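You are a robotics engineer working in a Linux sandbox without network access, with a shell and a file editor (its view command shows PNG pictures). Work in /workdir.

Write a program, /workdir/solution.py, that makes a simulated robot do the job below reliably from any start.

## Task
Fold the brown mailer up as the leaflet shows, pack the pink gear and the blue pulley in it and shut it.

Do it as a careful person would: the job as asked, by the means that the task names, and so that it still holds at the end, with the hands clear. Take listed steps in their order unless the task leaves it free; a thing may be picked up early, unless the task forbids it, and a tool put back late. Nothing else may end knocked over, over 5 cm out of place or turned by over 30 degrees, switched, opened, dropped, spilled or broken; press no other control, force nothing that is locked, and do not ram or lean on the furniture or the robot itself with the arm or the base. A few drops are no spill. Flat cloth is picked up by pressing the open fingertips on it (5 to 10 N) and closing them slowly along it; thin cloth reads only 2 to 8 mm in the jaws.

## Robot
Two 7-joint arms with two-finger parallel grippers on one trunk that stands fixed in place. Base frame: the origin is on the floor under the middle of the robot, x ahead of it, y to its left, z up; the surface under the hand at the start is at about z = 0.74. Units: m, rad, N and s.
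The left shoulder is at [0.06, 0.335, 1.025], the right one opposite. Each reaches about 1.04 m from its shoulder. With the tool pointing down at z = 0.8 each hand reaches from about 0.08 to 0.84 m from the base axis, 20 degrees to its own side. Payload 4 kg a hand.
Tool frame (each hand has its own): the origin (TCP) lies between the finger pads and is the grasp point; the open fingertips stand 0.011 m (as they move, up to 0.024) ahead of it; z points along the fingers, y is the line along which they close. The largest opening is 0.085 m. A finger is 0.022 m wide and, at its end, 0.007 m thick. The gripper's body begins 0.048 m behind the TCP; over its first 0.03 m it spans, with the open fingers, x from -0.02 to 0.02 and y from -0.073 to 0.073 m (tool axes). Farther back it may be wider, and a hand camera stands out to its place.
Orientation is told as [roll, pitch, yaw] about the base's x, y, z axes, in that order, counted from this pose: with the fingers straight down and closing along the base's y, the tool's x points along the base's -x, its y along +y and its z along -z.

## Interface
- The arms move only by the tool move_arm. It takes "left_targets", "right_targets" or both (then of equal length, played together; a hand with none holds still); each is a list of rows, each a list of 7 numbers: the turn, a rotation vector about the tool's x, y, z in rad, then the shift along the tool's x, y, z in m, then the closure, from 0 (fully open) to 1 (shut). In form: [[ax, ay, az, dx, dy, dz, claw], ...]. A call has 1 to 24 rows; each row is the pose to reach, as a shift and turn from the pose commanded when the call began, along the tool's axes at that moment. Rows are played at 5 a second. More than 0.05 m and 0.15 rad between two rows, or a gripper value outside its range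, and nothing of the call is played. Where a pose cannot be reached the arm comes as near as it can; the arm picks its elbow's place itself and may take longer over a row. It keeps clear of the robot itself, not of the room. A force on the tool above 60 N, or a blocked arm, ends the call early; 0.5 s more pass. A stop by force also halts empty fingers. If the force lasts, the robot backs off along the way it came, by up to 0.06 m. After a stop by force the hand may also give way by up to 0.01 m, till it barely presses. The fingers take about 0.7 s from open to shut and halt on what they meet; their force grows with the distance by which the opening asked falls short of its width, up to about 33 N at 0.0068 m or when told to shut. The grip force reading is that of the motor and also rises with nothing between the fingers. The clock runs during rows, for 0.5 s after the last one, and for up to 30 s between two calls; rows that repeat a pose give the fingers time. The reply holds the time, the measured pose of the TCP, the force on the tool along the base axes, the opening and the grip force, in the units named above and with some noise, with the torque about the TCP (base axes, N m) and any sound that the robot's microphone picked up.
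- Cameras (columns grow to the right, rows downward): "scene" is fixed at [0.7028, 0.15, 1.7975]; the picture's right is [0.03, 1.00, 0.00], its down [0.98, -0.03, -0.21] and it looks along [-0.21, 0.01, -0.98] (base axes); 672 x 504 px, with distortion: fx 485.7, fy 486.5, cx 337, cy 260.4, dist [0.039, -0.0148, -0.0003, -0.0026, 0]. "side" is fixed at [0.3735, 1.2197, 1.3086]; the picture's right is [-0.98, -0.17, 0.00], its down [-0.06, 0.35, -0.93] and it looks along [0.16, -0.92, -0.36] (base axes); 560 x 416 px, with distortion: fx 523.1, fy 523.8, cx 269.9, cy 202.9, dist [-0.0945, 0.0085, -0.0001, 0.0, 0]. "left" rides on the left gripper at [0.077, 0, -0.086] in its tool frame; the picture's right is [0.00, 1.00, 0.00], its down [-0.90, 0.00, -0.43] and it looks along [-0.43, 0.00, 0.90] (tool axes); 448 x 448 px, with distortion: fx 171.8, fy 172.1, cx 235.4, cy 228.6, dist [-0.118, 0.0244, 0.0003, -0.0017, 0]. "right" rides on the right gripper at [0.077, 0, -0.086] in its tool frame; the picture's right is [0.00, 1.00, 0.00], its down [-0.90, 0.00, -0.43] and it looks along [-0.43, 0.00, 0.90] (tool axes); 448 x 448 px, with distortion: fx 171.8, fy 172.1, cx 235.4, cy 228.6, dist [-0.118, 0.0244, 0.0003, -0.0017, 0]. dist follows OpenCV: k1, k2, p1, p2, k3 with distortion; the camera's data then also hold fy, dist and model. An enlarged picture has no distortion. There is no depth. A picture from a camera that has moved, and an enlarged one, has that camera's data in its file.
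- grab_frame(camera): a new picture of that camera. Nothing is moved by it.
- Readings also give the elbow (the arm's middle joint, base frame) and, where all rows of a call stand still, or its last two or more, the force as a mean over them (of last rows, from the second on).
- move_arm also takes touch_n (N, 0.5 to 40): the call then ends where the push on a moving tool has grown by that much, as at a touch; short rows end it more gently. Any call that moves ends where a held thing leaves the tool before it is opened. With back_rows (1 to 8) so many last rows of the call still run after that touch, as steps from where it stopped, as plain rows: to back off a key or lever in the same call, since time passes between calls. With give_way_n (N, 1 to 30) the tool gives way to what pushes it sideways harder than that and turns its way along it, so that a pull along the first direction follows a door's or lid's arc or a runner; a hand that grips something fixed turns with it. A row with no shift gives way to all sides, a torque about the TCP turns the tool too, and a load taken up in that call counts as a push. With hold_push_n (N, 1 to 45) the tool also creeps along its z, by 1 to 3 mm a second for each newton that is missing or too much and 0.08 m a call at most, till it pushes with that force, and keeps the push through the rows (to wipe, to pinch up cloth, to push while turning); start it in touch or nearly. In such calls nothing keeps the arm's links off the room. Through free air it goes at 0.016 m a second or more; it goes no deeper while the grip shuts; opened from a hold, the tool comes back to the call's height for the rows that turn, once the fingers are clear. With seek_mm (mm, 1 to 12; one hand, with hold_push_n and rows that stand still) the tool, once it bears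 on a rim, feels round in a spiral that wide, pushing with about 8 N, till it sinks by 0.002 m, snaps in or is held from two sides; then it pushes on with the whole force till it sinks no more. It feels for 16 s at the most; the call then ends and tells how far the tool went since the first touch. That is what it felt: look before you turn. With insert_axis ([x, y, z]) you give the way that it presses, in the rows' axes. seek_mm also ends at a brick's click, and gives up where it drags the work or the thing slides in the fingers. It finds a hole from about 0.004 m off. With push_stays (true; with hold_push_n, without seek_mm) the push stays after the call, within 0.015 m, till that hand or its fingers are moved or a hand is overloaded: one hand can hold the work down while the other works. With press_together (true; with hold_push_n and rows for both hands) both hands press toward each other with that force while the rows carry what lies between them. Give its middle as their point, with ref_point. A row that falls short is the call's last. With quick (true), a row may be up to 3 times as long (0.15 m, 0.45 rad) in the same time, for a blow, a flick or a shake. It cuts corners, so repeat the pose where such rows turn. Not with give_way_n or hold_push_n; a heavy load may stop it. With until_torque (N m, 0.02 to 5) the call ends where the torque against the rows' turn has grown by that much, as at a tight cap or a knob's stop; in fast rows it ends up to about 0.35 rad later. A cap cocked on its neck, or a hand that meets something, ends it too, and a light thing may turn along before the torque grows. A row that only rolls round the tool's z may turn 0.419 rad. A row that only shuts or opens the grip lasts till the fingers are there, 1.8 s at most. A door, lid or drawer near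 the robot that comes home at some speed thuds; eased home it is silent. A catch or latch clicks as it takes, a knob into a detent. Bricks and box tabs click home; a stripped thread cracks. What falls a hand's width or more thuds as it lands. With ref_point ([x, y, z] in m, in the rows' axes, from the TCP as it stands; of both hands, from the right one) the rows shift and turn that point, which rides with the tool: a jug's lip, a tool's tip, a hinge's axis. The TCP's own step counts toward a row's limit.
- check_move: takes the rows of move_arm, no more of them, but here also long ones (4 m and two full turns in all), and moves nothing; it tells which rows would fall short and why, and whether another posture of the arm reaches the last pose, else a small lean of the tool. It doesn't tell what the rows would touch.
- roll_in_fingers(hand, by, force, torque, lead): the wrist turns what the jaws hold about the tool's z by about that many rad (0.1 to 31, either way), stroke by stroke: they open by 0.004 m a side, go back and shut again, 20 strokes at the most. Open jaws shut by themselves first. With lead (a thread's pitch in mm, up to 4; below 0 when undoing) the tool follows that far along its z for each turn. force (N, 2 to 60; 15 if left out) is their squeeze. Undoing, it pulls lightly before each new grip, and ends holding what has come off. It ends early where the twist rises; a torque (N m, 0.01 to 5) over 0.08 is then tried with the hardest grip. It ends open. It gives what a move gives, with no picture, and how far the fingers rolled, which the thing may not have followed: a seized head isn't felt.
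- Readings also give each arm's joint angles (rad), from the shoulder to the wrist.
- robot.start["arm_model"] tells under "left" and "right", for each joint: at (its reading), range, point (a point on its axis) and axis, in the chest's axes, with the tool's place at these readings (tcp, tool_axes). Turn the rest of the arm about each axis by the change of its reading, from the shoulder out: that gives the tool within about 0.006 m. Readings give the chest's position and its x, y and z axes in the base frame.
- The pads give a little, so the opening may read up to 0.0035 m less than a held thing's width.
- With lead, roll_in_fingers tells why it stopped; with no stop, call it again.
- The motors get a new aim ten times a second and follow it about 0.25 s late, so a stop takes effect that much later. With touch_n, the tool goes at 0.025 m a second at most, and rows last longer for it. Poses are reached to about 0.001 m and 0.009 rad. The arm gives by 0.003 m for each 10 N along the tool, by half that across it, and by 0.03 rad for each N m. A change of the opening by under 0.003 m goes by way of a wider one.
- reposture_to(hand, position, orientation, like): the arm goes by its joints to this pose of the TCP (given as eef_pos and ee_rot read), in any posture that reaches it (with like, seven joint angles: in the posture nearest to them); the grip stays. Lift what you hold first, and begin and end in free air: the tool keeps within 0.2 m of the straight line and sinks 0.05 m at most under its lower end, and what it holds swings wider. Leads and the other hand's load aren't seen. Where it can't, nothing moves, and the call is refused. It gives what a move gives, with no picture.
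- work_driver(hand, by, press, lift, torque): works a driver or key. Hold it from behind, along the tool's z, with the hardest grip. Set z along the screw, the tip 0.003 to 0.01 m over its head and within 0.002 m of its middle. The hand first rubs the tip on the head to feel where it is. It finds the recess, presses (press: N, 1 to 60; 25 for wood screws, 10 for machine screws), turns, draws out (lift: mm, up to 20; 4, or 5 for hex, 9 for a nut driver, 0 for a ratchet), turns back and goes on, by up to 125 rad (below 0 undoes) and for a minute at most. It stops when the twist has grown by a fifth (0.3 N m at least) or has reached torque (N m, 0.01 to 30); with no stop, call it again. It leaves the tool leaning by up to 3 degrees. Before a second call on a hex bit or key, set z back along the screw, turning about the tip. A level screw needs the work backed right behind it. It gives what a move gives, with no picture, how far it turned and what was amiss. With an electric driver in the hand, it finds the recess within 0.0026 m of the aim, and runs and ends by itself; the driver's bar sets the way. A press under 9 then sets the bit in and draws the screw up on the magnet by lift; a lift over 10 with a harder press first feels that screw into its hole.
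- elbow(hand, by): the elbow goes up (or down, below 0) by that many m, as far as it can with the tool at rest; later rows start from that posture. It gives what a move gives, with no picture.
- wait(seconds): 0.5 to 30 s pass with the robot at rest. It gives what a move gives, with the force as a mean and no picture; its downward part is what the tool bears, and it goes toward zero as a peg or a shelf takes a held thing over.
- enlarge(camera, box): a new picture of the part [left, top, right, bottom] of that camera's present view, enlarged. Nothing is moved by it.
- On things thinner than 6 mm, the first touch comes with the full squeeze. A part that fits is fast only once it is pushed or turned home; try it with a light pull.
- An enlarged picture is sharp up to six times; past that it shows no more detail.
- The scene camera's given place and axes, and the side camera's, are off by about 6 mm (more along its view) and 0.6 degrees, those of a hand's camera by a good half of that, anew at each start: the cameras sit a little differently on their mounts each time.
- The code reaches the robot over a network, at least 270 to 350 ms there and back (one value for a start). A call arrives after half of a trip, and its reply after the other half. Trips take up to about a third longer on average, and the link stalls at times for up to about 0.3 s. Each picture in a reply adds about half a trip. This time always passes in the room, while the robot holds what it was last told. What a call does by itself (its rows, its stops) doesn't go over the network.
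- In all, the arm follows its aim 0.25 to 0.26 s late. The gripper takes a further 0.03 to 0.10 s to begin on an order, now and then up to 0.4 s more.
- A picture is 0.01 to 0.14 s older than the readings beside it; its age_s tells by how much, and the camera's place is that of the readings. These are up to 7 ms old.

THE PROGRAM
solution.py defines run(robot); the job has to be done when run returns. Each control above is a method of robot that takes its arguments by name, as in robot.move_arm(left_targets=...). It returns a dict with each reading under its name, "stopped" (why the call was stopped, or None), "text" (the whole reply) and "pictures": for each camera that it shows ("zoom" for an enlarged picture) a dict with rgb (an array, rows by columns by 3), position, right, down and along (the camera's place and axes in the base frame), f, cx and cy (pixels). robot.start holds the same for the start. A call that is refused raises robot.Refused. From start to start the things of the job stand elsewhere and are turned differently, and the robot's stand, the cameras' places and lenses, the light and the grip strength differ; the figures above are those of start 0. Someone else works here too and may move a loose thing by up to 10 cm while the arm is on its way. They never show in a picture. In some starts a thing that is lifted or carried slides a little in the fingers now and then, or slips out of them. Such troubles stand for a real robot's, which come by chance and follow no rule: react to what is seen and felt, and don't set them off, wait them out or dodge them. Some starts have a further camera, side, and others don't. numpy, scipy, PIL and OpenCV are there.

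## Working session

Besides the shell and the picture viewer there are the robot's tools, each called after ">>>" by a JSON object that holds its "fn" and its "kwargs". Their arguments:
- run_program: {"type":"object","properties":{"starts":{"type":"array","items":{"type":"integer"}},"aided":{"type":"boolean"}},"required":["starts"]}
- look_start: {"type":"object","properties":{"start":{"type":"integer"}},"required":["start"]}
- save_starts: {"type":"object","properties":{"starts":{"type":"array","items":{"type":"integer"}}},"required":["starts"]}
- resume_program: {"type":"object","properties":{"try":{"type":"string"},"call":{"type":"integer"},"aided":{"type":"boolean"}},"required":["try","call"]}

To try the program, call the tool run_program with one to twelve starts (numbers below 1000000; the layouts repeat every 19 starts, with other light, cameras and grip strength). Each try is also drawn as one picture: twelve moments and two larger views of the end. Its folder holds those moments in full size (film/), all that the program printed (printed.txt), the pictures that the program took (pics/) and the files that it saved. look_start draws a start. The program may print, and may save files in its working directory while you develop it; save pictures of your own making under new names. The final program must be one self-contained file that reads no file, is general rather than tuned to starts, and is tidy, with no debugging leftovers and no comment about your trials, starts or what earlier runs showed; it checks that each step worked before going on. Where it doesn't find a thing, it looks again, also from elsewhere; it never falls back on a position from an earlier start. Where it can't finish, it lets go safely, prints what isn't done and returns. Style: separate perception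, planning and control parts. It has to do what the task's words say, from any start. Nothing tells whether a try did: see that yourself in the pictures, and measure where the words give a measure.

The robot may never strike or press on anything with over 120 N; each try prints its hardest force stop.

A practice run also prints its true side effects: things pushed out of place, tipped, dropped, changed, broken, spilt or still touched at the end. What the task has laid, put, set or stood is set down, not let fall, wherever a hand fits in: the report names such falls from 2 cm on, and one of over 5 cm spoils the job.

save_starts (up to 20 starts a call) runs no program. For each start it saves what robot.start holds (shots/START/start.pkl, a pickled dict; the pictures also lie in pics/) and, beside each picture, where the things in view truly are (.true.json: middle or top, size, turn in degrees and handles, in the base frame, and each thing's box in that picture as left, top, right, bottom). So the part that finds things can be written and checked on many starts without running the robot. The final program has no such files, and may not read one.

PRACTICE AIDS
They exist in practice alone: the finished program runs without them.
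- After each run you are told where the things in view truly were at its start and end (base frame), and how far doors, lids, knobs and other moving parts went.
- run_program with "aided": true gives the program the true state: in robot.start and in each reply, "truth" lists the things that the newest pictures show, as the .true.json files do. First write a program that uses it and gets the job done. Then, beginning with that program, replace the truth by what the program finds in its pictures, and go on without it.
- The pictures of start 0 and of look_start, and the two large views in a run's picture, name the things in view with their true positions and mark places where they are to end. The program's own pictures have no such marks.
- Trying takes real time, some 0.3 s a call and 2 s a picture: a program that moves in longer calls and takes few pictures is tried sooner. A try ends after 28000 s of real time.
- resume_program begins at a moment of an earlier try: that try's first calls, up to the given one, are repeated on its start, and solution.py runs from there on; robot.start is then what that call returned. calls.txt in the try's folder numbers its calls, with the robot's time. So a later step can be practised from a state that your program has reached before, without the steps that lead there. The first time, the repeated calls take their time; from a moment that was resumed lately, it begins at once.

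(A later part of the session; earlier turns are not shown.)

```bash
cd /workdir/my && wc -l src/*.py && cat build.py && cat lg.sh sm.sh && ./lg.sh 068_start5 1 2 | head -60
```

```text
  155 src/a_geometry.py
  339 src/b_perception.py
  272 src/c_planning.py
  166 src/d_control.py
  628 src/e_job.py
    9 src/overlay.py
  104 src/z_dev.py
 1673 total
#!/usr/bin/env python3
"""build.py [final] | [run=NNN[_startS] stage=K | call=N] [last=K] [tries=N] [save=0/1] [extra=file] [code=file]"""
import sys,glob,base64,pickle
o=dict(a.split('=') if '=' in a else (a,1) for a in sys.argv[1:])
parts=[open('/workdir/my/src/'+n).read().strip('\n') for n in('a_geometry.py','b_perception.py','c_planning.py','d_control.py','e_job.py')]
src='\n\n\n'.join(parts)+'\n'
if 'final' not in o:
    job0=('\n\n\n'.join(parts[:4])+'\n\n\n').count('\n'); st=None
    if 'run' in o:
        d=(glob.glob(f"/workdir/runs/{o['run']}")+glob.glob(f"/workdir/runs/{o['run']}_*"))[0]
        if 'call' in o:
            f=open(d+'/states.pkl','rb'); S=None
            while f.peek(1):
                x=pickle.load(f)
                if x['n']==int(o['call']): S=x
            raw=pickle.dumps((int(o.get('stage',0)),S))
        else: raw=open(f"{d}/state{o['stage']}.pkl",'rb').read()
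        st=base64.b64encode(raw).decode(); print('resume',d.split('/')[-1],'call',pickle.loads(raw)[1]['n'])
    code=open(o['code']).read() if 'code' in o else None
    src+=f"\nDEV0={src.count(chr(10))}; JOB0={job0}; STATE={st!r}; CODE={code!r}; LAST={o.get('last',99)}; TRIES={o.get('tries',1)}; SAVE={o.get('save',1)}\n"+open('/workdir/my/src/z_dev.py').read()
    if 'extra' in o: src+=open(o['extra']).read()
open('/workdir/solution.py','w').write(src); compile(src,'s','exec')
#!/bin/bash
# lg.sh [run] [from-stage-regex]
d=$(ls -d /workdir/runs/${1:-*}* | tail -1); if [ -n "$2" ]; then sed -n "/^== $2/,/^== ${3:-ZZ}/p" $d/log.txt; else cat $d/log.txt; fi
#!/bin/bash
# sm.sh run : summary
for d in $(ls -d /workdir/runs/$1_* | sort -t t -k4 -n); do echo "# $(basename $d) $(grep -m1 '^== 2' $d/log.txt | sed 's/.*first=/p=/') $(grep -c 'heard: click' $d/log.txt) clicks $(tail -1 $d/log.txt | cut -c1-60)"; awk '/^== [0-9]/{st=$2} /!!|note/&&!/heard: click/{print "   " st " @" last " " $0} /^[0-9]/{last=$1}' $d/log.txt | cut -c1-190 | head -${2:-7}; done
== 1 lay the blank ready call 6 t=21 first=1 pose [450 -94 740 39] mat[448 -32 740]
9 FIT lay_ready:238 ag1.00 err[2.0 2.1 0.4]  |
16 park:201>pick_up:169 l[157 305 69]w74.4 m[2 2 0]
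20 park:201>pick_up:177 l[158 307 5]w74.4 m[2 2 0]
21 park:201>pick_up:180 l[159 307 18]w48.8 m[2 2 0] gear[159 304 23]
22 lay_ready:242>park:203 l[317 152 17]w48.8 m[2 2 0] gear[316 148 22]
23 park:205>set_down:194 l[317 152 14]w48.8 m[2 2 0] gear[317 148 19]
24 park:205>set_down:194 l[317 151 5]w48.8 m[2 2 0] gear[317 148 10]
25 park:205>set_down:196 l[317 154 74]w74.0 m[2 2 0]
26 park:206>stand_by:82 l[218 352 249]w59.9 m[2 2 0]
33 park:201>pick_up:169 r[-45 -223 70]w74.0 m[2 2 0]
37 park:201>pick_up:177 r[-46 -224 4]w74.0 m[2 2 0]
38 park:201>pick_up:180 r[-46 -225 17]w46.7 m[2 2 0] pull[-51 -224 23]
39 lay_ready:242>park:203 r[-2 -246 18]w46.7 m[2 2 0] pull[-6 -245 24]
40 park:205>set_down:194 r[-2 -247 15]w46.7 m[2 2 0] pull[-7 -245 21]
41 park:205>set_down:194 r[-1 -246 6]w46.7 m[2 2 0] pull[-5 -244 12]
42 park:205>set_down:196 r[-1 -247 74]w74.2 m[2 2 0] pull[-5 -244 8]
43 park:206>stand_by:82 r[-195 -168 249]w60.6 m[2 2 0]
44 lay_ready:252 l[42 101 75] r[-47 -15 76] m[2 2 0]
47 FIT lay_ready:253 ag0.91 err[2.2 1.7 0.4]  |
48 lay_ready:256 l[43 98 21] r[-47 -15 21] m[2 2 0]
49 lay_ready:257 l[44 98 4]F[0 1 6] r[-48 -15 4]F[-2 -1 10] m[2 2 0]
50 lay_ready:257 l[44 98 4]F[-1 2 9] r[-48 -15 4]F[-1 0 7] m[2 2 0]
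  note: stopped in row 3 (right hand): the force on the tool passed its limit at 60 N (the readings are from after the stop); the commanded pose is now the measured one
51 lay_ready:259 l[50 112 5] r[-40 -2 5] m[9 13 0]
!! SETBACK stopped in row 3 (right hand): the force on the tool passed its limit at 60 N (the readings are from after the stop); the commanded pose is now the measured one
52 withdraw:613>let_go:76 l[63 128 62] m[9 13 0]
53 withdraw:615>stand_by:82 l[213 349 250]w60.8 m[9 14 0]
54 reposture left [-0.90 0.31 -1.20 1.83 0.31 1.21 2.58] [0 0.3 -0.5]
55 withdraw:613>let_go:76 r[-52 -18 62] m[9 14 0]
56 withdraw:615>stand_by:82 r[-196 -167 248]w59.7 m[9 14 0]
57 reposture right [-0.99 0.33 -1.21 1.82 0.32 1.22 2.66] [0.6 0.3 -0.2]
60 FIT lay_ready:238 ag0.99 err[1.4 2.6 -0.4]  |
67 lay_ready:252 l[-7 234 73] r[2 -74 75] m[1 3 0]
70 FIT lay_ready:253 ag0.98 err[1.3 2.7 -0.5]  |
71 lay_ready:256 l[-5 234 20]j56=0.5,-0.01 r[2 -73 20] m[1 3 0]
72 lay_ready:257 l[-7 235 4]F[0 1 9]j56=0.5,-0.10 r[2 -74 4]F[-2 0 6] m[1 3 0]
73 lay_ready:257 l[-7 235 4]F[0 0 9]j56=0.5,-0.11 r[2 -74 4]F[1 -1 8] m[1 3 0]
74 lay_ready:259 l[183 130 4]F[0 1 3] r[-103 17 4]F[1 -4 9]j56=0.6,0.10 m[-20 38 -36]
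75 lay_ready:260 l[183 126 76] r[-104 18 76] m[-21 39 -36]
78 FIT lay_ready:262 ag0.14 err[0 13.3 15.7]  |
78 FIT lay_ready:262 ag0.99 err[0.2 2.0 -0.2]  |
79 lay_ready:252 l[-3 230 77] r[-1 -74 78]
82 FIT lay_ready:253 ag1.00 err[0.6 2.3 -0.1]  |
83 lay_ready:256 l[-3 231 21] r[-4 -73 20]
84 lay_ready:257 l[-5 231 4]F[1 1 8] r[-3 -75 4]F[2 -1 6]
85 lay_ready:257 l[-5 231 4]F[0 -2 5] r[-3 -75 4]F[-2 1 8]
86 lay_ready:257 l[-5 231 4]F[-3 0 8] r[-3 -75 4]F[0 0 10]
87 lay_ready:259 l[82 208 4]F[-3 2 8] r[-36 -74 4]F[2 0 7] m[0 0 -13]
88 lay_ready:260 l[86 205 76] r[-37 -71 76] m[-1 0 -13]
91 FIT lay_ready:262 ag0.99 err[-0.4 2.1 0.3]  |
== 2 lift the front wall call 91 t=132 first=1 pose [407 -67 740 -10] mat[448 -32 740]
```

```bash
cd /workdir/my && cat src/a_geometry.py src/d_control.py
```

```text
"""Fold a roll-end mailer from its blank, pack a gear and a pulley in it and shut it.

Lengths are in mm, angles in degrees and forces in N. The mailer's frame has its origin under the
middle of the floor, X to the right, Y toward the lid and Z up. A side is -1 (left) or +1 (right).

The parts are: geometry, perception, planning (hand poses), control (the arms) and the job itself.
"""
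import re

import cv2
import numpy as np
from scipy.optimize import least_squares
from scipy.spatial.transform import Rotation

# ======================================================================================
# Geometry
# ======================================================================================

EX, EY, EZ = np.eye(3)
LEFT, RIGHT = -1, 1
SIDES = (LEFT, RIGHT)
NAME = {LEFT: 'left', RIGHT: 'right'}


def vec(*values):
    return np.array(values, float)


def unit(v):
    return np.asarray(v, float) / np.linalg.norm(v)


def cos(a):
    return np.cos(np.radians(a))


def sin(a):
    return np.sin(np.radians(a))


def wrap(a):
    return (a + 180) % 360 - 180


def shoulder(s):
    return vec(60, -335 * s, 1025)


class Frame:
    """A rigid motion. As a hand's pose, t is the point between the fingertips and w the opening."""

    def __init__(self, R=np.eye(3), t=(0, 0, 0), w=None):
        self.R, self.t, self.w = np.array(R, float), np.array(t, float), w

    def __mul__(self, other):
        return Frame(self.R @ other.R, self.R @ other.t + self.t, other.w)

    def __call__(self, points):
        return np.asarray(points, float) @ self.R.T + self.t

    def inv(self):
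        return Frame(self.R.T, -self.R.T @ self.t)

    def moved(self, step):
        return Frame(self.R, self.t + step, self.w)

    def backed(self, distance):
        return self.moved(-self.R[:, 2] * distance)

    def opened(self, w):
        return Frame(self.R, self.t, w)

    @property
    def yaw(self):
        return np.degrees(np.arctan2(self.R[1, 0], self.R[0, 0]))


def turn(axis, angle, about=(0, 0, 0)):
    R = Rotation.from_rotvec(unit(axis) * np.radians(angle)).as_matrix()
    return Frame(R, np.asarray(about, float) - R @ np.asarray(about, float))


def lying(x, y, z, yaw):
    return turn(EZ, yaw).moved(vec(x, y, z))


def blend(a, b, share):
    spin = Rotation.from_matrix(b.R @ a.R.T).as_rotvec()
    R = Rotation.from_rotvec(spin * share).as_matrix() @ a.R
    return Frame(R, a.t + (b.t - a.t) * share, a.w + (b.w - a.w) * share)


def angle_between(a, b):
    return np.degrees(Rotation.from_matrix(b.R @ a.R.T).magnitude())


CARD = 3.0
FLOOR_Y, WALL_Y, LID_Y = 51.5, 112.5, 212.1              # creases across the blank
EAR_X, WING_X = 85.0, 77.3                               # creases of the flaps
OUTER_X, TOP_X, INNER_X = 88.2, 149.4, 156.1             # creases of a rolled side
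WALL = WALL_Y - FLOOR_Y
BLANK_MIDDLE, BLANK_RADIUS = vec(0, 40, 0), 235          # the circle around the flat blank
MAT_SIZE = vec(410, 640)
PART_HEIGHT, PART_WIDTH = 17.0, 48.0


def make_panels():
    """name -> (parent, crease axis, point on the crease, outline on the flat blank)"""
    def whole(half):
        return half + [(-x, y) for x, y in reversed(half)]

    def across(parent, y, half):
        return parent, EX * np.sign(y), (0, y, CARD / 2), whole(half)

    def along(parent, x, outline):
        return parent, -EY * np.sign(x), (x, 0, CARD / 2), [(np.sign(x) * u, v) for u, v in outline]

    panels = {
        'floor': (None, None, None, whole([(88.2, -51.5), (88.2, 51.5)])),
        'front': across('floor', -FLOOR_Y, [(85, -51.5), (85, -112.6), (10.8, -112.6), (5.5, -103.3)]),
        'back': across('floor', FLOOR_Y, [(85, 51.5), (85, 112.8)]),
        'lid': across('back', WALL_Y, [(77.7, 112.5), (77.7, 213)]),
        'tuck': across('lid', LID_Y, [(72.5, 212.1), (72.5, 247), (70, 257), (62, 265), (52, 267.7)]),
    }
    ear = [(85, 54.5), (128.3, 55.3), (132.2, 59), (132.2, 94.6), (107.8, 108.9), (85, 110.3)]
    wing = [(77.3, 115.5), (85, 116.5), (95, 120), (112, 135), (129, 158), (129, 188), (77.3, 205.7)]
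    for s in SIDES:
        panels['front ear', s] = along('front', s * EAR_X, [(x, -y) for x, y in ear])
        panels['back ear', s] = along('back', s * EAR_X, ear)
        panels['wing', s] = along('lid', s * WING_X, wing)
        panels['outer', s] = along('floor', s * OUTER_X, [(88.2, -53), (150, -53), (150, 53), (88.2, 53)])
        panels['top', s] = along(('outer', s), s * TOP_X,
                                 [(149.4, -48.5), (156.1, -48.2), (156.1, 48.2), (149.4, 48.5)])
        panels['inner', s] = along(('top', s), s * INNER_X,
                                   [(156.1, -48.2), (215.5, -45.7), (215.5, 45.7), (156.1, 48.2)])
    return panels


PANELS = make_panels()


def crease(name, angle):
    """The motion of a panel that is folded by this angle while its parent lies flat."""
    return turn(PANELS[name][1], angle, PANELS[name][2])


def panel_frames(folds):
    """Where each panel is in the mailer's frame; creases that `folds` doesn't name are flat."""
    frames = {'floor': Frame()}
    for name, (parent, *_) in PANELS.items():
        if parent is not None:
            frames[name] = frames[parent] * crease(name, folds[name]) if folds.get(name) else frames[parent]
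    return frames


# ======================================================================================
# Control: the two arms, in the base frame
# ======================================================================================

FINGERS_DOWN = np.diag([-1.0, 1.0, -1.0])
MAX_OPENING = 85.0
POSTURE = [-.65, .45, -1.1, 1.7, .42, 1.3, 2.45]         # elbow out, and most of the wrist's turn ahead


class Setback(Exception):
    """A step did not work out."""


def tip_ahead(w):
    """How far the fingertips stand ahead of the TCP at this opening."""
    return np.sqrt(57.5 ** 2 - (max(w, 0) / 2 - 5.7) ** 2) - 33.5


def tcp(hand):
    return hand.backed(tip_ahead(hand.w)).t / 1000


def clear_of_shoulder(s, hand):
    """The pose, shifted level if need be, so that the elbow needn't fold further than it can."""
    arm = arm_span(s, hand)
    level = np.hypot(*arm[:2])
    lack = np.sqrt(max(SHORTEST_SPAN ** 2 - arm[2] ** 2, level ** 2)) - level
    return hand.moved(arm * (1, 1, 0) * lack / level)


def tilt_to(back):
    axis = np.cross(EZ, back)
    return turn(axis, np.degrees(np.arccos(np.clip(back[2], -1, 1)))).R if axis @ axis > 1e-12 else np.eye(3)


def wrist_blend(s, a, b, share):
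    """A pose between a and b that turns the wrist the way round that its joint allows."""
    def twist(hand):
        camera = tilt_to(-hand.R[:, 2]).T @ hand.R[:, 0]
        return (np.degrees(np.arctan2(s * camera[1], -camera[0])) + 45) % 360 - 45

    back = unit(-a.R[:, 2] * (1 - share) - b.R[:, 2] * share)
    R = tilt_to(back) @ turn(EZ, -s * (twist(a) * (1 - share) + twist(b) * share)).R @ FINGERS_DOWN
    return Frame(R, a.t + (b.t - a.t) * share, a.w + (b.w - a.w) * share)


def twist_between(s, a, b):
    poses = [wrist_blend(s, a, b, share) for share in np.linspace(0, 1, 7)]
    return 6 * max(angle_between(p, q) for p, q in zip(poses, poses[1:]))


class Arms:
    """Plays ways of hand poses. `aim` holds the pose that each hand was last told."""

    def __init__(self, robot):
        self.robot, self.reading = robot, robot.start
        self.aim = {s: Frame(w=min(self.opening(s), MAX_OPENING)) for s in SIDES}
        self.settle(*SIDES)

    def value(self, s, name):
        return np.asarray(self.reading[f'{NAME[s]}_{name}'], float)

    def opening(self, s):
        return float(self.value(s, 'opening')) * 1000

    def force(self, s):
        return self.value(s, 'force')

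    def elbow(self, s):
        return self.value(s, 'elbow') * 1000

    def measured(self, s):
        R = Rotation.from_euler('xyz', self.value(s, 'ee_rot')).as_matrix() @ FINGERS_DOWN
        w = self.opening(s)
        return Frame(R, self.value(s, 'eef_pos') * 1000 + R[:, 2] * tip_ahead(w), w)

    def settle(self, *sides):
        """Take the measured poses as the commanded ones, as is true of a hand that touches nothing."""
        for s in sides:
            hand, w = self.measured(s), self.aim[s].w
            self.aim[s] = hand.backed(tip_ahead(hand.w) - tip_ahead(w)).opened(w)

    def leaning_on(self, s, hand, force):
        """The pose to command so that the springy arm bears this force with its hand at `hand`."""
        reach = unit((hand.t - shoulder(s)) * (1, 1, 0))
        give = np.diag([.72, .72, .52]) + .17 * (np.outer(reach, EZ) + np.outer(EZ, reach))
        return hand.moved(-give @ force)

    def bear(self, hands, force):
        """Press the hands, which are to touch a surface at these poses, on it with this force."""
        self.move({s: [hand.moved(unit(force) * 6), self.leaning_on(s, hand, force)] for s, hand in hands.items()}, 5)
        for _ in range(6):
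            lack = {s: force - self.force(s) for s in hands}
            if all(np.linalg.norm(f) < 2 + .1 * np.linalg.norm(force) for f in lack.values()):
                return
            self.move({s: [self.leaning_on(s, self.aim[s], .8 * f)] for s, f in lack.items()}, 4)
        raise Setback('the fingers found nothing to press on')

    def call(self, control, **arguments):
        try:
            self.reading = control(**arguments)
        except self.robot.Refused as refusal:
            raise Setback(f'a move was refused: {refusal}') from None
        return self.reading['stopped']

    def wait(self, seconds):
        self.call(self.robot.wait, seconds=seconds)

    def reposture(self, s, hand):
        """Go to a pose through free air by the arm's joints, and end in its usual posture."""
        hand = hand.opened(self.aim[s].w)
        angles = Rotation.from_matrix(hand.R @ FINGERS_DOWN).as_euler('xyz')
        stop = self.call(self.robot.reposture_to, hand=NAME[s], position=tcp(hand).tolist(),
                         orientation=angles.tolist(), like=POSTURE)
        self.aim[s] = hand
        if stop:
            self.settle(s)
            raise Setback(stop)

    def rows(self, ways, step, spin):
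        """The hands' ways, waypoint by waypoint, in rows of at most `step` and `spin`."""
        rows, last = {s: [] for s in ways}, self.aim
        for i in range(max(map(len, ways.values()))):
            legs = {s: (last[s], clear_of_shoulder(s, way[min(i, len(way) - 1)])) for s, way in ways.items()}
            count = int(np.ceil(max(max(1, np.linalg.norm(b.t - a.t) / step, twist_between(s, a, b) / spin,
                                        abs(b.w - a.w) / 25) for s, (a, b) in legs.items()) - 1e-6))
            for s, (a, b) in legs.items():
                rows[s] += [wrist_blend(s, a, b, (j + 1) / count) for j in range(count)]
            last = {s: b for s, (_, b) in legs.items()}
        return rows

    def move(self, ways, step=40, spin=7.5):
        """Play the hands' ways together. Where a call ends early but harmlessly, go on from there."""
        rows, hitches = self.rows(ways, step, spin), 0
        while any(rows.values()):
            done, hitch = self.play({s: poses[:24] for s, poses in rows.items()})
            rows = {s: poses[done:] for s, poses in rows.items()}
            hitches += hitch
            if hitches > 6:
                raise Setback('an arm cannot follow its way')
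            if hitch and any(rows.values()):
                rows = self.rows({s: poses[1:] or poses for s, poses in rows.items()}, step, spin)

    def play(self, rows):
        """One call of the robot. Gives the number of rows that were played, and whether it ended early."""
        targets = {}
        for s, poses in rows.items():
            start, axes = tcp(self.aim[s]), self.aim[s].R.T
            targets[f'{NAME[s]}_targets'] = [
                [*Rotation.from_matrix(axes @ hand.R).as_rotvec().tolist(),
                 *(axes @ (tcp(hand) - start)).tolist(), float(np.clip(1 - hand.w / MAX_OPENING, 0, 1))]
                for hand in poses]
        stop, count = self.call(self.robot.move_arm, **targets), len(next(iter(rows.values())))
        limits = {s: re.search(NAME[s] + ' hand out of reach.*', self.reading['text']) for s in rows}
        for note in filter(None, [stop, *[limit and limit.group() for limit in limits.values()]]):
            count = min([count, *map(int, re.findall(r'row (\d+)', note)[:1])])
        for s, poses in rows.items():
            self.aim[s] = poses[count - 1]
        short = [s for s in rows if np.linalg.norm(self.measured(s).t - self.aim[s].t) > 35
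                 or angle_between(self.measured(s), self.aim[s]) > 10]
        self.settle(*[s for s in rows if stop or limits[s] or s in short])
        if stop and 'left the tool' not in stop:
            raise Setback(stop)
        if short and not stop:
            raise Setback(f'the {NAME[short[0]]} hand fell short of its pose')
        return count, bool(stop or any(limits.values()))
```

```bash
cd /workdir/my && cat src/e_job.py | sed -n 1,330p
```

```text
# ======================================================================================
# The job
# ======================================================================================

PARTS = {'pink gear': LEFT, 'blue pulley': RIGHT}        # with their places in the mailer
SURE = .5                                                # share of the outline that has to agree
BACK_HELD = 86                                           # keeps the lid's wings off a rising side
FLAT, RAISED, BENT, CURLED, CAUGHT = range(5)
SIDE_STAGES = ((0, 0, 0), (50, 0, 0), (50, 45, 5), (50, 45, 60), (90, 83, 96))


def side_folds(s, stage):
    return dict(zip((('outer', s), ('top', s), ('inner', s)), SIDE_STAGES[stage]))


def require(condition, complaint):
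    if not condition:
        raise Setback(complaint)


class Job:
    """The steps of the job. Each may be run again after a setback, once the hands have let go."""

    def __init__(self, robot):
        self.arms = Arms(robot)
        self.eyes = Eyes(robot, self.arms)
        self.pose, self.folds = None, {}                 # of the mailer
        self.places = {}                                 # of the parts
        self.prier = RIGHT                               # the hand that pries the front wall up
        self.grips = {}                                  # hand -> what it holds

    # ---- moving, in the mailer's frame

    def go(self, s, *way, **pace):
        self.go_both({s: way}, **pace)

    def go_both(self, ways, **pace):
        self.arms.move({s: [self.pose * hand for hand in way] for s, way in ways.items()}, **pace)

    def hand(self, s):
        return self.pose.inv() * self.arms.aim[s]

    def force(self, s):
        return self.pose.R.T @ self.arms.force(s)

    def pinch(self, s, hand, reach, what):
        """Bring the open fingers round a panel from `reach` away, and shut them on it."""
        self.go(s, hand.backed(reach))
        self.go(s, hand, step=13)
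        require(np.linalg.norm(self.force(s)) < 12, f'the fingers struck the {what}')
        self.grips[s] = what
        self.go(s, hand.opened(0), hand.opened(0))
        require(self.holds(s), f'the fingers missed the {what}')

    def holds(self, s):
        return self.arms.opening(s) > .8

    def release(self, s, w=32, reach=80):
        hand = self.hand(s).opened(w)
        self.go(s, hand, hand)
        self.grips.pop(s, None)
        self.go(s, hand.backed(reach), step=20)

    def carry_mailer(self, s, goal):
        """Slide the mailer, which this hand holds, to a new pose."""
        grip = self.hand(s)
        self.arms.move({s: [goal * grip]}, 15, 4)
        self.pose = goal

    def let_go(self, s):
        if self.grips.get(s) in PARTS:
            self.set_down(s, self.eyes.mat[2])
        elif s in self.grips:
            self.release(s, 70 if abs(self.hand(s).R[2, 1]) < .5 else 32, 110)
        elif self.height(s) < 230:
            self.arms.move({s: [self.arms.aim[s].backed(60)]}, 15)

    def height(self, s):
        return self.arms.aim[s].t[2] - self.eyes.mat[2]

    def stand_by(self, *sides, aside=330):
        self.arms.move({s: [self.arms.aim[s].moved(EZ * max(240 - self.height(s), 0)),
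                            standing_by(s, self.eyes.mat, aside)] for s in sides})

    # ---- looking

    def locate(self, views):
        """Fit the mailer to the views. Gives how far it is from where it was thought to be."""
        fit = fit_mailer(views, self.pose, self.folds)
        if fit[2] < SURE + .2:
            guess = search_mailer(views, self.pose, self.folds, 150, range(-40, 41, 5))
            fit = max(fit, fit_mailer(views, guess, self.folds), key=lambda fit: fit[2])
        pose, folds, agreement, _ = fit
        require(agreement > SURE, 'the mailer does not look as expected')
        shift = np.linalg.norm(pose.t - self.pose.t) + 2 * abs(wrap(pose.yaw - self.pose.yaw))
        self.pose, self.folds = pose, folds
        return shift

    def look(self):
        return self.locate(self.eyes.views())

    def which(self, choices, lead=0):
        """Look which of these states of some creases is so, and take it over."""
        views = self.eyes.views()
        for _ in range(2):
            choice = likeliest(views, self.pose, [{**self.folds, **folds} for folds in choices], lead)
            self.folds.update(choices[choice])
            if self.locate(views) < 6:
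                break
        return choice

    def gauge(self, name, angles):
        self.which([{name: angle} for angle in angles])
        return self.folds[name]

    def hover(self, ways):
        """Bring the hands near the mailer, and follow it if it has been moved meanwhile."""
        for moves in range(4):
            self.go_both(ways)
            if self.look() < 12:
                return moves
        raise Setback('the mailer does not stay in place')

    def seek(self, name):
        """Where a part stands on the table: looked for from where the hands are, then from elsewhere."""
        mat = self.eyes.mat
        for lookout in (None, (0, 0), (-70, 160), (170, 160), (-70, -60), (170, -60)):
            if lookout:
                self.stand_by(*SIDES)
                self.arms.move({s: [standing_by(s, mat).moved(vec(lookout[0], s * lookout[1], 0))] for s in SIDES})
            near = self.places.get(name, mat)
            for view in sorted(self.eyes.views(), key=lambda view: np.linalg.norm(view.mount.t - near)):
                place = find_part(view, name, mat[2], near, 600 if lookout or name not in self.places else 150)
                if place is not None:
                    self.places[name] = place
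                    return place
        raise Setback(f'the {name} is not to be seen')

    def survey(self):
        for s in SIDES:
            self.arms.reposture(s, standing_by(s, self.eyes.mat))
        for shift in ((0, 0, 0), (-120, 0, 60), (120, 0, 100)):
            self.arms.move({s: [standing_by(s, self.eyes.mat).moved(vec(*shift))] for s in SIDES})
            views = self.eyes.views()
            self.eyes.take_bearings(views)
            guess = search_mailer(views, lying(*self.eyes.mat, 0), {}, 350, range(0, 360, 5))
            if self.calibrate(views, guess):
                return
        raise Setback('the blank is not to be seen')

    def calibrate(self, views, guess):
        """Fit the cameras' mounts along with the flat blank."""
        pose, _, agreement, errors = fit_mailer(views, guess, {}, calibrate=True)
        if agreement > SURE:
            self.pose = lying(*pose.t[:2], self.eyes.mat[2], pose.yaw)
            self.eyes.errors.update(errors)
        return agreement > SURE

    # ---- the parts

    def pick_up(self, name):
        """Gives the hand that then holds the part, just above the table."""
        mat, place = self.eyes.mat, self.seek(name)
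        s = LEFT if place[1] > (mat if not self.folds else self.pose.t)[1] else RIGHT
        for _ in range(4):
            camera = best_camera_side(s, place, self.pose(rim_points(self.folds)[0]), mat)
            above = part_grip(place, camera, PART_SPAN).moved(EZ * 65)
            high = EZ * (175 if np.linalg.norm((above.t - self.arms.aim[s].t)[:2]) > 25 and self.folds else 0)
            self.arms.move({s: [self.arms.aim[s].moved(EZ * max(65 + high[2] - self.height(s), 0)),
                                above.moved(high), above]})
            before, place = place, self.seek(name)
            if np.linalg.norm(place - before) < 15 and self.height(s) < 100:
                break
        else:
            raise Setback(f'the {name} does not stay in place')
        grip = part_grip(place, camera, PART_SPAN)
        self.arms.move({s: [grip.moved(EZ * 30), grip]}, 12)
        require(self.arms.force(s)[2] < 8, f'the fingers landed on the {name}')
        self.grips[s] = name
        self.arms.move({s: [grip.opened(PART_HOLD)] * 4 + [grip.opened(PART_HOLD).moved(EZ * 12)]}, 8)
        self.check_part(s)
        return s

    def check_part(self, s):
        if self.arms.opening(s) < PART_HOLD + 3:
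            raise Setback(f'the {self.grips.pop(s)} is not between the fingers')

    def set_down(self, s, z, w=PART_SPAN):
        """Lower the part that this hand holds onto a surface at height z, and leave it there."""
        hand = self.arms.aim[s]
        hand = hand.moved(EZ * (z + 4 - hand.t[2]))
        for above in (18, 9, 0):
            if self.arms.force(s)[2] < 4 and self.arms.aim[s].t[2] > hand.t[2] + above:
                self.arms.move({s: [hand.moved(EZ * above)]}, 12)
        hand = self.arms.aim[s]
        self.arms.move({s: [hand.opened(w)] * 3 + [hand.opened(w).moved(EZ * 70)]}, 20)
        self.places[self.grips.pop(s)] = hand.t - 4 * EZ

    def park(self, name):
        """Take a part round the blank to the far corner of the mat."""
        s = self.pick_up(name)
        hand, goal = self.arms.aim[s], parking_place(s, self.eyes.mat)
        self.arms.move({s: [hand.moved((goal - hand.t) * (1, 1, 0))]}, 25)
        self.check_part(s)
        self.set_down(s, goal[2])
        self.stand_by(s)

    def pack(self, name):
        slot = PARTS[name]
        self.stand_by(*SIDES)
        if self.is_packed(name):
            return
        s = self.pick_up(name)
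        grip = packed_grip(slot, PART_HOLD)
        self.go(s, *past_the_wing(s, self.hand(s)), step=25)
        self.check_part(s)
        self.look()
        self.go(s, grip.moved(vec(s * 150 - grip.t[0], -15 - grip.t[1], 85)), grip.moved(EZ * 85), step=25)
        self.check_part(s)
        self.go(s, grip.moved(EZ * 12), step=14)
        require(np.linalg.norm(self.force(s)) < 10, f'the {name} struck the mailer')
        self.go(s, grip.moved(EZ), grip.moved(EY * 29 + EZ), step=5)
        free = grip.moved(EY * 29).opened(57)
        self.go(s, free, free, free, free.moved(EZ * 30), step=10)
        self.grips.pop(s)
        self.go(s, free.moved(EZ * 110 - EY * 15), surveying(s))
        require(self.is_packed(name), f'the {name} is not seen in the mailer')

    def is_packed(self, name):
        views = self.eyes.views()
        self.locate(views)
        return any(lies_in(view, name, self.pose) for view in views)

    # ---- the blank

    def lay_ready(self):
        """Clear the way, then slide and turn the blank till a hand can get at its front wall."""
        self.look()
        self.prier, goal = prying_pose(self.pose, self.eyes.mat)
        for name in PARTS:
            if in_the_way(self.seek(name), self.pose, goal, self.eyes.mat):
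                self.park(name)

        def fingers(pose, spots, z=0):
            return {s: pressing(s, pose(spot) + z * EZ, 20) for s, spot in spots.items()}

        for _ in range(9):
            slide = goal(BLANK_MIDDLE) - self.pose(BLANK_MIDDLE)
            if abs(wrap(goal.yaw - self.pose.yaw)) < 8 and np.linalg.norm(slide) < 30:
                return
            spots, way = next_stroke(self.pose, goal)
            self.arms.move({s: [hand] for s, hand in fingers(self.pose, spots, 70).items()})
            if self.look() > 12:
                continue
            touch = fingers(self.pose, spots)
            self.arms.move({s: [hand.moved(EZ * 15)] for s, hand in touch.items()})
            self.arms.bear(touch, 8 * EZ)
            sunk = {s: self.arms.aim[s].t - touch[s].t for s in SIDES}
            self.arms.move({s: [fingers(pose, spots)[s].moved(sunk[s]) for pose in way] for s in SIDES}, 14)
            self.arms.move({s: [fingers(way[-1], spots, z)[s] for z in (5, 70)] for s in SIDES}, 25)
            self.pose = way[len(way) * 3 // 4]
            self.look()
        raise Setback('the blank does not follow the fingers')

    def lift_front_wall(self):
        """One hand holds the floor down while the other pries the front wall up and pushes it over."""
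        s = self.prier

        def holder(z):
            return self.pose.inv() * pressing(-s, self.pose((s * 27, 16, z)), 25, 262)

        above = {s: [prying(s, -135, 110)], -s: [holder(90)]}
        if self.folds:
            self.go_both(above)
            self.gauge('front', (0, 10, 20, 35, 50, 70, 88))
        else:
            views = self.eyes.views()
            if not self.hover(above):
                self.calibrate(views + self.eyes.views(), self.pose)
        angle = self.folds.setdefault('front', 0)
        if angle > 45:
            return
        self.go_both({s: [prying(s, -122, 40), prying(s, -122, 8)], -s: [holder(15)]})
        self.arms.bear({-s: self.pose * holder(CARD)}, self.pose.R @ (0, 4, 28))
        floor = self.feel_mat(s)
        if angle < 5:
            self.pry(s, floor, 0, 30, 14)
            require(self.force(s)[1] < -3, 'the front wall slipped off the finger')
            self.go(s, prying(s, -120, 28), prying(s, -120, 6), step=10)
            angle = 8
        self.pry(s, floor, angle, max(42, angle + 10), 10)
        self.go(s, prying(s, -75, 36, 20), *[on_front(s, a) for a in range(70, 121, 10)], step=6)
        self.arms.wait(1)
        self.go(s, *[on_front(s, a) for a in (100, 80)], on_front(s, 62, 10), step=12)
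        self.go_both({s: [on_front(s, 62, 10).backed(90)], -s: [holder(8), holder(90)]}, step=20)
        require(self.gauge('front', (0, 20, 35, 50, 65, 80)) > 45, 'the front wall does not stay up')

    def feel_mat(self, s):
        """The height at which the prying finger grazes the mat."""
        for z in (-2, -4.5, -7):
            self.go(s, prying(s, -120, z), step=3)
            if self.force(s)[2] > 3:
                return self.pose.inv()(self.arms.measured(s).t)[2]
        raise Setback('the finger does not reach the mat')

    def pry(self, s, floor, start, end, force):
        """Press the finger against the front wall's edge and lift that by friction."""
        y, depth = front_edge(start, 0)
        self.go(s, prying(s, -120, floor - .3), step=4)
        press = .61 * force
        for _ in range(4):
            self.go(s, prying(s, y + press, floor - .3), step=3)
            lack = force + self.force(s)[1]
            if abs(lack) < 2:
                break
            press += .55 * lack
        else:
            raise Setback('the finger does not find the front wall')
        tilt = .7 * (start > 0)
        self.go(s, *[prying(s, *front_edge(a, press), (a - start) * tilt, depth).moved(EZ * (floor - .3))
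                     for a in np.linspace(start, end, 10)[1:]])

    def stand_front_wall(self):
        """Bend the front wall so far over that it springs back to upright, and keep hold of it."""
        s = -self.prier
        self.stand_by(-s, aside=540)
        slant = front_slant(s, self.pose, self.folds['front'])
        self.hover({s: [front_grip(s, self.folds['front'], slant, 36).backed(75)]})
        angle = self.folds['front']
        self.pinch(s, front_grip(s, angle, slant, 36), 60, 'front wall')
```

```bash
cd /workdir/my && cat src/e_job.py | sed -n 331,640p
```

```text
        if angle < 83:
            self.go(s, *[front_grip(s, a, slant).moved(-EZ) for a in np.linspace(angle, 157, 10)], spin=5)
            self.folds.update({('front ear', k): -15 for k in SIDES})
            self.arms.wait(3)
            angle = 157
        self.go(s, *[front_grip(s, a, slant).moved(-EZ) for a in np.linspace(angle, 88, 6)], spin=6)
        self.folds['front'] = 88
        require(self.holds(s), 'the front wall slipped out of the fingers')

    def raise_back_wall(self):
        """Tip the mailer by its front wall, so that the other hand can take the back wall and turn it up."""
        s = -self.prier
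        if self.folds.get('back', 0) > 45:
            return self.steady_back_wall(-s)
        if s not in self.grips:
            self.stand_front_wall()
        grip, angle = self.hand(s), turn_for_back(-s, self.pose)
        self.arms.move({s: [turned(self.pose, a) * grip for a in np.linspace(0, angle, 12)[1:]]}, 15, 5)
        self.pose = turned(self.pose, angle)
        self.go(-s, surveying(-s))
        self.look()
        grip = self.hand(s)

        def tipped(roll):
            return rolled(-s, roll, 130) * crease('front', -roll / 3) * grip

        rolls = (13, 10, 7, 4, 2, 0)
        beside = beside_back(-s)
        self.go_both({s: [tipped(r) for r in (6, 12, 16)], -s: [beside.backed(110).moved(EZ * 40)]}, spin=6)
        self.pinch(-s, beside, 65, 'back wall')
        self.go_both({s: [tipped(r) for r in rolls],
                      -s: [rolled(-s, r, 130) * back_grip(-s, (16 - r) * 4) for r in rolls]}, spin=4)
        self.go(-s, back_grip(-s, 75), back_grip(-s, 85), spin=5)
        self.folds['back'] = 60
        self.release(s, reach=60)
        self.go(s, surveying(s))
        self.go(-s, *[back_grip(-s, a) for a in (100, 110, 120, 130)], spin=4)
        self.arms.wait(3)
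        self.go(-s, *[back_grip(-s, a) for a in (118, 102, BACK_HELD)], spin=5)
        self.folds['back'] = BACK_HELD
        require(self.holds(-s), 'the back wall slipped out of the fingers')
        self.look()

    # ---- the sides

    def steady_back_wall(self, s):
        if s not in self.grips:
            self.go_both({k: [surveying(k)] for k in SIDES})
            angle = self.gauge('back', (45, 60, 75, 88))
            self.go(s, back_grip(s, angle, 36).backed(110).moved(EZ * 30))
            self.pinch(s, back_grip(s, angle, 36), 90, 'back wall')
            self.go(s, back_grip(s, BACK_HELD), spin=3)
            self.folds['back'] = BACK_HELD

    def steady_side_wall(self, s):
        if s not in self.grips:
            self.hover({s: [side_grip(s, 34, 110)]})
            self.pinch(s, side_grip(s, 34), 60, 'side wall')
            self.go(s, self.hand(s).moved(-1.5 * EZ))
        if -s in self.grips:
            self.release(-s, 36, 90)

    def fold_side(self, s):
        """Ears in, wall up, wall rolled over the ears; the other hand holds the mailer."""
        (self.steady_back_wall if s != self.prier else self.steady_side_wall)(-s)
        self.go(s, surveying(s))
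        self.carry_mailer(-s, working_pose(self.eyes.mat))
        self.go(s, surveying(s))
        stage = self.side_stage(s)
        if stage < RAISED:
            self.fold_ear(s, 'front', 145)
            self.fold_ear(s, 'back', 150)
            self.go(s, surveying(s).moved(EY * 95))
            ears = [{('front ear', s): a, ('back ear', s): b} for a in (80, 0) for b in (80, 0)]
            require(self.which(ears, lead=150) == 0, 'an ear does not stay folded')
            self.raise_side(s)
        if stage < BENT:
            self.bend_top(s)
        if stage < CAUGHT:
            self.straighten_front(s)
            self.roll_in(s)

    def side_stage(self, s):
        return self.which([side_folds(s, stage) for stage in range(CAUGHT + 1)])

    def fold_ear(self, s, wall, top):
        def finger(angle, gap=0):
            lift = np.interp(angle, (60, 100), (0, 6))   # keeps the ear's corner off the floor
            return on_ear(s, wall, self.folds[wall] - lift, angle, gap)

        near = finger(min(self.folds.get((wall + ' ear', s), 0), 0), 12)
        self.go(s, near.backed(75), near)
        self.go(s, *map(finger, range(0, 106, 15)), step=10)
        self.go(s, finger(125), finger(top), step=4)
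        self.arms.wait(3)
        resistance = np.linalg.norm(self.force(s))
        away = finger(105).moved(EX * s * 25)
        self.go(s, finger(125), finger(105), away, away.backed(70), step=15)
        self.folds[wall + ' ear', s] = 80
        require(resistance < 9, 'an ear has jammed')

    def raise_side(self, s):
        edge = 130 if s != self.prier else 90
        grip = self.hand(-s)

        def tipped(share):
            return rolled(s, share * 3450 / (215 + edge), edge)

        beside = tipped(1) * inner_grip(s, 0, 10, 44)
        self.go_both({-s: [tipped(1.17) * grip], s: [beside.backed(90)]})
        self.pinch(s, beside, 90, 'side wall')
        self.go_both({-s: [tipped(.5) * grip, grip],
                      s: [tipped(.5) * inner_grip(s, 10, 10), inner_grip(s, 22, 8)]}, spin=4)
        self.go(s, *[inner_grip(s, a, 4 * (a < 80)) for a in (32, 42, 52, 62, 72, 82, 91)], spin=5)
        self.folds.update(side_folds(s, RAISED))
        self.arms.wait(3)
        require(self.holds(s), 'the side wall slipped out of the fingers')
        self.go(s, *[inner_grip(s, a) for a in (80, 66, 52)])
        self.release(s, 30)
        self.look()

    def bend_top(self, s):
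        """Give the top of the side wall a set, so that it turns over there and not lower down."""
        angle = self.folds['outer', s] - 2
        self.go(s, on_inner(s, angle, 0, 22, 70).backed(70), on_inner(s, angle, 0, 16, 70))
        self.go(s, *[on_inner(s, a, 0, 0, lean) for a, lean in ((60, 66), (75, 60), (90, 55))], step=12)
        self.go(s, *[on_inner(s, 90, bend) for bend in (15, 30, 45, 60, 75, 88)], step=8)
        self.arms.wait(3)
        away = on_inner(s, 55, 55, 6)
        self.go(s, on_inner(s, 90, 60), on_inner(s, 75, 55), away, away.moved(EX * s * 70), step=15)
        self.folds.update(side_folds(s, BENT))
        self.go(s, beside_wall(s, 215, 50, 62, 72))
        self.look()

    def straighten_front(self, s):
        """A wall that leans out lifts its ear, and the side can't close over that."""
        for _ in range(2):
            if self.folds['front'] > 84.5:
                return
            near = before_front(s, self.folds['front'], 12)
            self.go(s, near.backed(130), near)
            self.go(s, before_front(s, 88), before_front(s, 95), step=4)
            self.arms.wait(2)
            self.go(s, near, step=10)
            self.go(s, near.backed(150), beside_wall(s, 215, 50, 62, 72))
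            self.folds['front'] = 85
            self.look()

    def roll_in(self, s):
        """Squeeze the inner wall down against the outer one till its tabs click into the floor."""
        self.go(s, beside_wall(s, 215, 50, 62, 72), beside_wall(s, 170, 20, 62, 72))
        self.go(s, beside_wall(s, 128, 24, 62, 72), beside_wall(s, 105, 30, 60, 72), step=10)
        self.go(s, over_ridge(s, 150, 44), over_ridge(s, 180, 42), over_ridge(s, 210, 41), step=6, spin=4)
        self.go(s, beside_wall(s, 91, 26, 0, 36), beside_wall(s, 91, 14, 0, 33), step=3, spin=4)
        for _ in range(3):
            self.go(s, *[beside_wall(s, 91, 14, 0, w) for w in (28, 24, 20, 16, 12, 8) for _ in range(2)])
            if self.arms.opening(s) < 11.5:
                break
        self.go(s, beside_wall(s, 89.5, 14, 0, 7.5), beside_wall(s, 89.5, 7, 0, 7.5), step=2)
        self.go(s, beside_wall(s, 95, 15, 0, 20), step=3)
        self.go(s, beside_wall(s, 95, 85, 0, 20), on_ridge(s, 20), on_ridge(s, 20), step=25)
        self.arms.bear({s: self.pose * on_ridge(s)}, 8 * EZ)
        self.go(s, on_ridge(s, 60), surveying(s))
        require(self.side_stage(s) == CAUGHT, 'the side wall has not caught')

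    def pack_part(self, name):
        for s in list(self.grips):
            self.release(s, 30, 100)
        self.pack(name)

    # ---- the lid

    def fold_wing(self, s):
        self.go(s, on_wing(s, 0, 14).backed(80))
        self.go(s, on_wing(s, 0, 14), step=20)
        self.go(s, *[on_wing(s, a) for a in range(0, 136, 15)], step=10)
        self.go(s, on_wing(s, 150), on_wing(s, 165), step=5)
        self.arms.wait(3)
        self.go(s, on_wing(s, 140), on_wing(s, 115), on_wing(s, 95, 5), on_wing(s, 95, 5).backed(50), step=15)
        self.folds['wing', s] = 87

    def clamp_wings(self, *sides):
        """Pinch folded wings flat against the lid."""
        def hands(*angles, gap=0):
            return {s: [over_wing(s, self.folds.get('lid', 0), a, gap) for a in angles] for s in sides}

        self.go_both({s: [hand.backed(60)] for s, (hand,) in hands(85, gap=10).items()})
        self.go_both(hands(85, gap=10), step=15)
        self.grips.update({s: 'wing' for s in sides})
        self.go_both(hands(*range(92, 173, 10)), step=5)
        self.go_both({s: [self.hand(s).opened(0)] * 2 for s in sides})
        self.folds.update({('wing', s): 172 for s in sides})
        require(all(self.arms.opening(s) > 3.5 for s in sides), 'the fingers missed the wing')

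    def fold_wings(self, s):
        """Fold both wings in; hand s is left holding the lid, with its wing pinched against it."""
        if self.folds.get(('wing', -s), 0) > 60:
            self.clamp_wings(s, -s)
            self.release(-s, 36, 100)
            self.folds['wing', -s] = 90
        else:
            require(self.folds.get('lid', 0) < 15, 'a wing has stayed outside')
            grip = lid_grip(-s, 70 if ('wing', -s) in self.folds else 36)
            self.hover({-s: [surveying(-s), grip.backed(110)], s: [surveying(s)]})
            self.pinch(-s, grip, 100, 'lid')
            self.fold_wing(s)
            self.clamp_wings(s)
            self.release(-s, 36, 90)
            self.fold_wing(-s)

    def lead_tuck_in(self, s):
        """Bend the tuck flap over and lower the lid till it is behind the front wall. A finger keeps it there."""
        lid, place = self.folds.get('lid', 0), working_pose(self.eyes.mat)
        self.go(-s, surveying(-s).moved(vec(-s * 80, 60, 90)))
        self.carry_mailer(s, lying(place.t[0], s * 60, place.t[2], SQUARE))
        self.go(-s, on_tuck(-s, lid, 0, 20).backed(70))
        require(self.gauge(('wing', -s), (87, 55, 30, 0)) > 70, 'a wing does not stay folded')
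        grip = lid_frame(lid).inv() * self.hand(s)
        self.go(-s, on_tuck(-s, lid, 0, 20))
        self.go(-s, *[on_tuck(-s, lid, a) for a in range(0, 121, 15)], step=8)
        self.arms.wait(2)
        angles = [a for a in (10, 20, 30, 40, 50, 55, 60, 63, 67) if a > lid]
        self.go_both({-s: [on_tuck(-s, a, 120) for a in angles], s: [lid_frame(a) * grip for a in angles]},
                     step=8, spin=4)
        self.folds.update({'lid': 67, 'tuck': 100, ('wing', s): 90})
        away = on_tuck(-s, 67, 100, 12)
        self.go(-s, on_tuck(-s, 67, 105, 3), away, away.moved(EZ * 55), on_lid(-s, 67, 20), step=12)
        self.go(-s, on_lid(-s, 67), step=6)
        self.release(s, 14, 42)
        self.go(s, self.hand(s).backed(40).moved(EZ * 40), surveying(s))
        self.look()

    def lid_angle(self):
        """Look how the lid stands while no hand is on it."""
        self.go_both({s: [surveying(s)] for s in SIDES})
        self.which([{'lid': 90, 'tuck': 90},
                    *[{'lid': lid, 'tuck': tuck} for lid in (0, 20, 40, 55, 70) for tuck in (0, 70)]])
        return self.folds['lid']

    def shut_lid(self):
        s = RIGHT if self.eyes.mat[1] > 0 else LEFT      # the hand that leads the lid
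        lid = 0
        if ('wing', s) in self.folds:
            self.folds.update({('wing', k): min(self.folds.get(('wing', k), 0), 90) for k in SIDES})
            lid = self.lid_angle()
            self.gauge(('wing', -s), (87, 55, 30, 0))
        if lid < 58:
            self.fold_wings(s)
            self.lead_tuck_in(s)
        else:
            self.go(-s, on_lid(-s, lid, 30))
        self.go(-s, *[on_lid(-s, a) for a in (75, 82, 88, 92, 96)], step=4)
        self.arms.wait(3)
        self.go(-s, on_lid(-s, 90, 60), step=10)
        require(self.lid_angle() > 82, 'the lid does not stay shut')

    def steps(self):
        return [('find the blank', self.survey),
                ('lay the blank ready', self.lay_ready),
                ('lift the front wall', self.lift_front_wall),
                ('stand the front and back walls up', self.raise_back_wall),
                ('fold the first side', lambda: self.fold_side(-self.prier)),
                ('fold the second side', lambda: self.fold_side(self.prier)),
                *[(f'pack the {name}', lambda name=name: self.pack_part(name)) for name in PARTS],
                ('shut the lid', self.shut_lid)]

    def attempt(self, what, step, tries=3):
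        for _ in range(tries):
            try:
                step()
                return True
            except Setback as setback:
                print(f'Setback while trying to {what}: {setback}.')
                self.withdraw()
        return False

    def withdraw(self):
        """Let go and take the hands away; a hand that is hindered tries again after the other."""
        hindered = list(SIDES)
        for turn_number in range(3):
            for s in list(hindered):
                try:
                    self.let_go(s)
                    if turn_number == 0 or self.height(s) < 130:
                        self.stand_by(s)
                    self.arms.reposture(s, standing_by(s, self.eyes.mat))
                    hindered.remove(s)
                except Setback as setback:
                    print(f'Setback while letting go: {setback}.')


def run(robot):
    job = Job(robot)
    steps = job.steps()
    while steps and job.attempt(*steps[0]):
        steps.pop(0)
    job.withdraw()
    print('Not done: ' + ', '.join(what for what, _ in steps) + '.' if steps else 'The mailer is packed and shut.')
```

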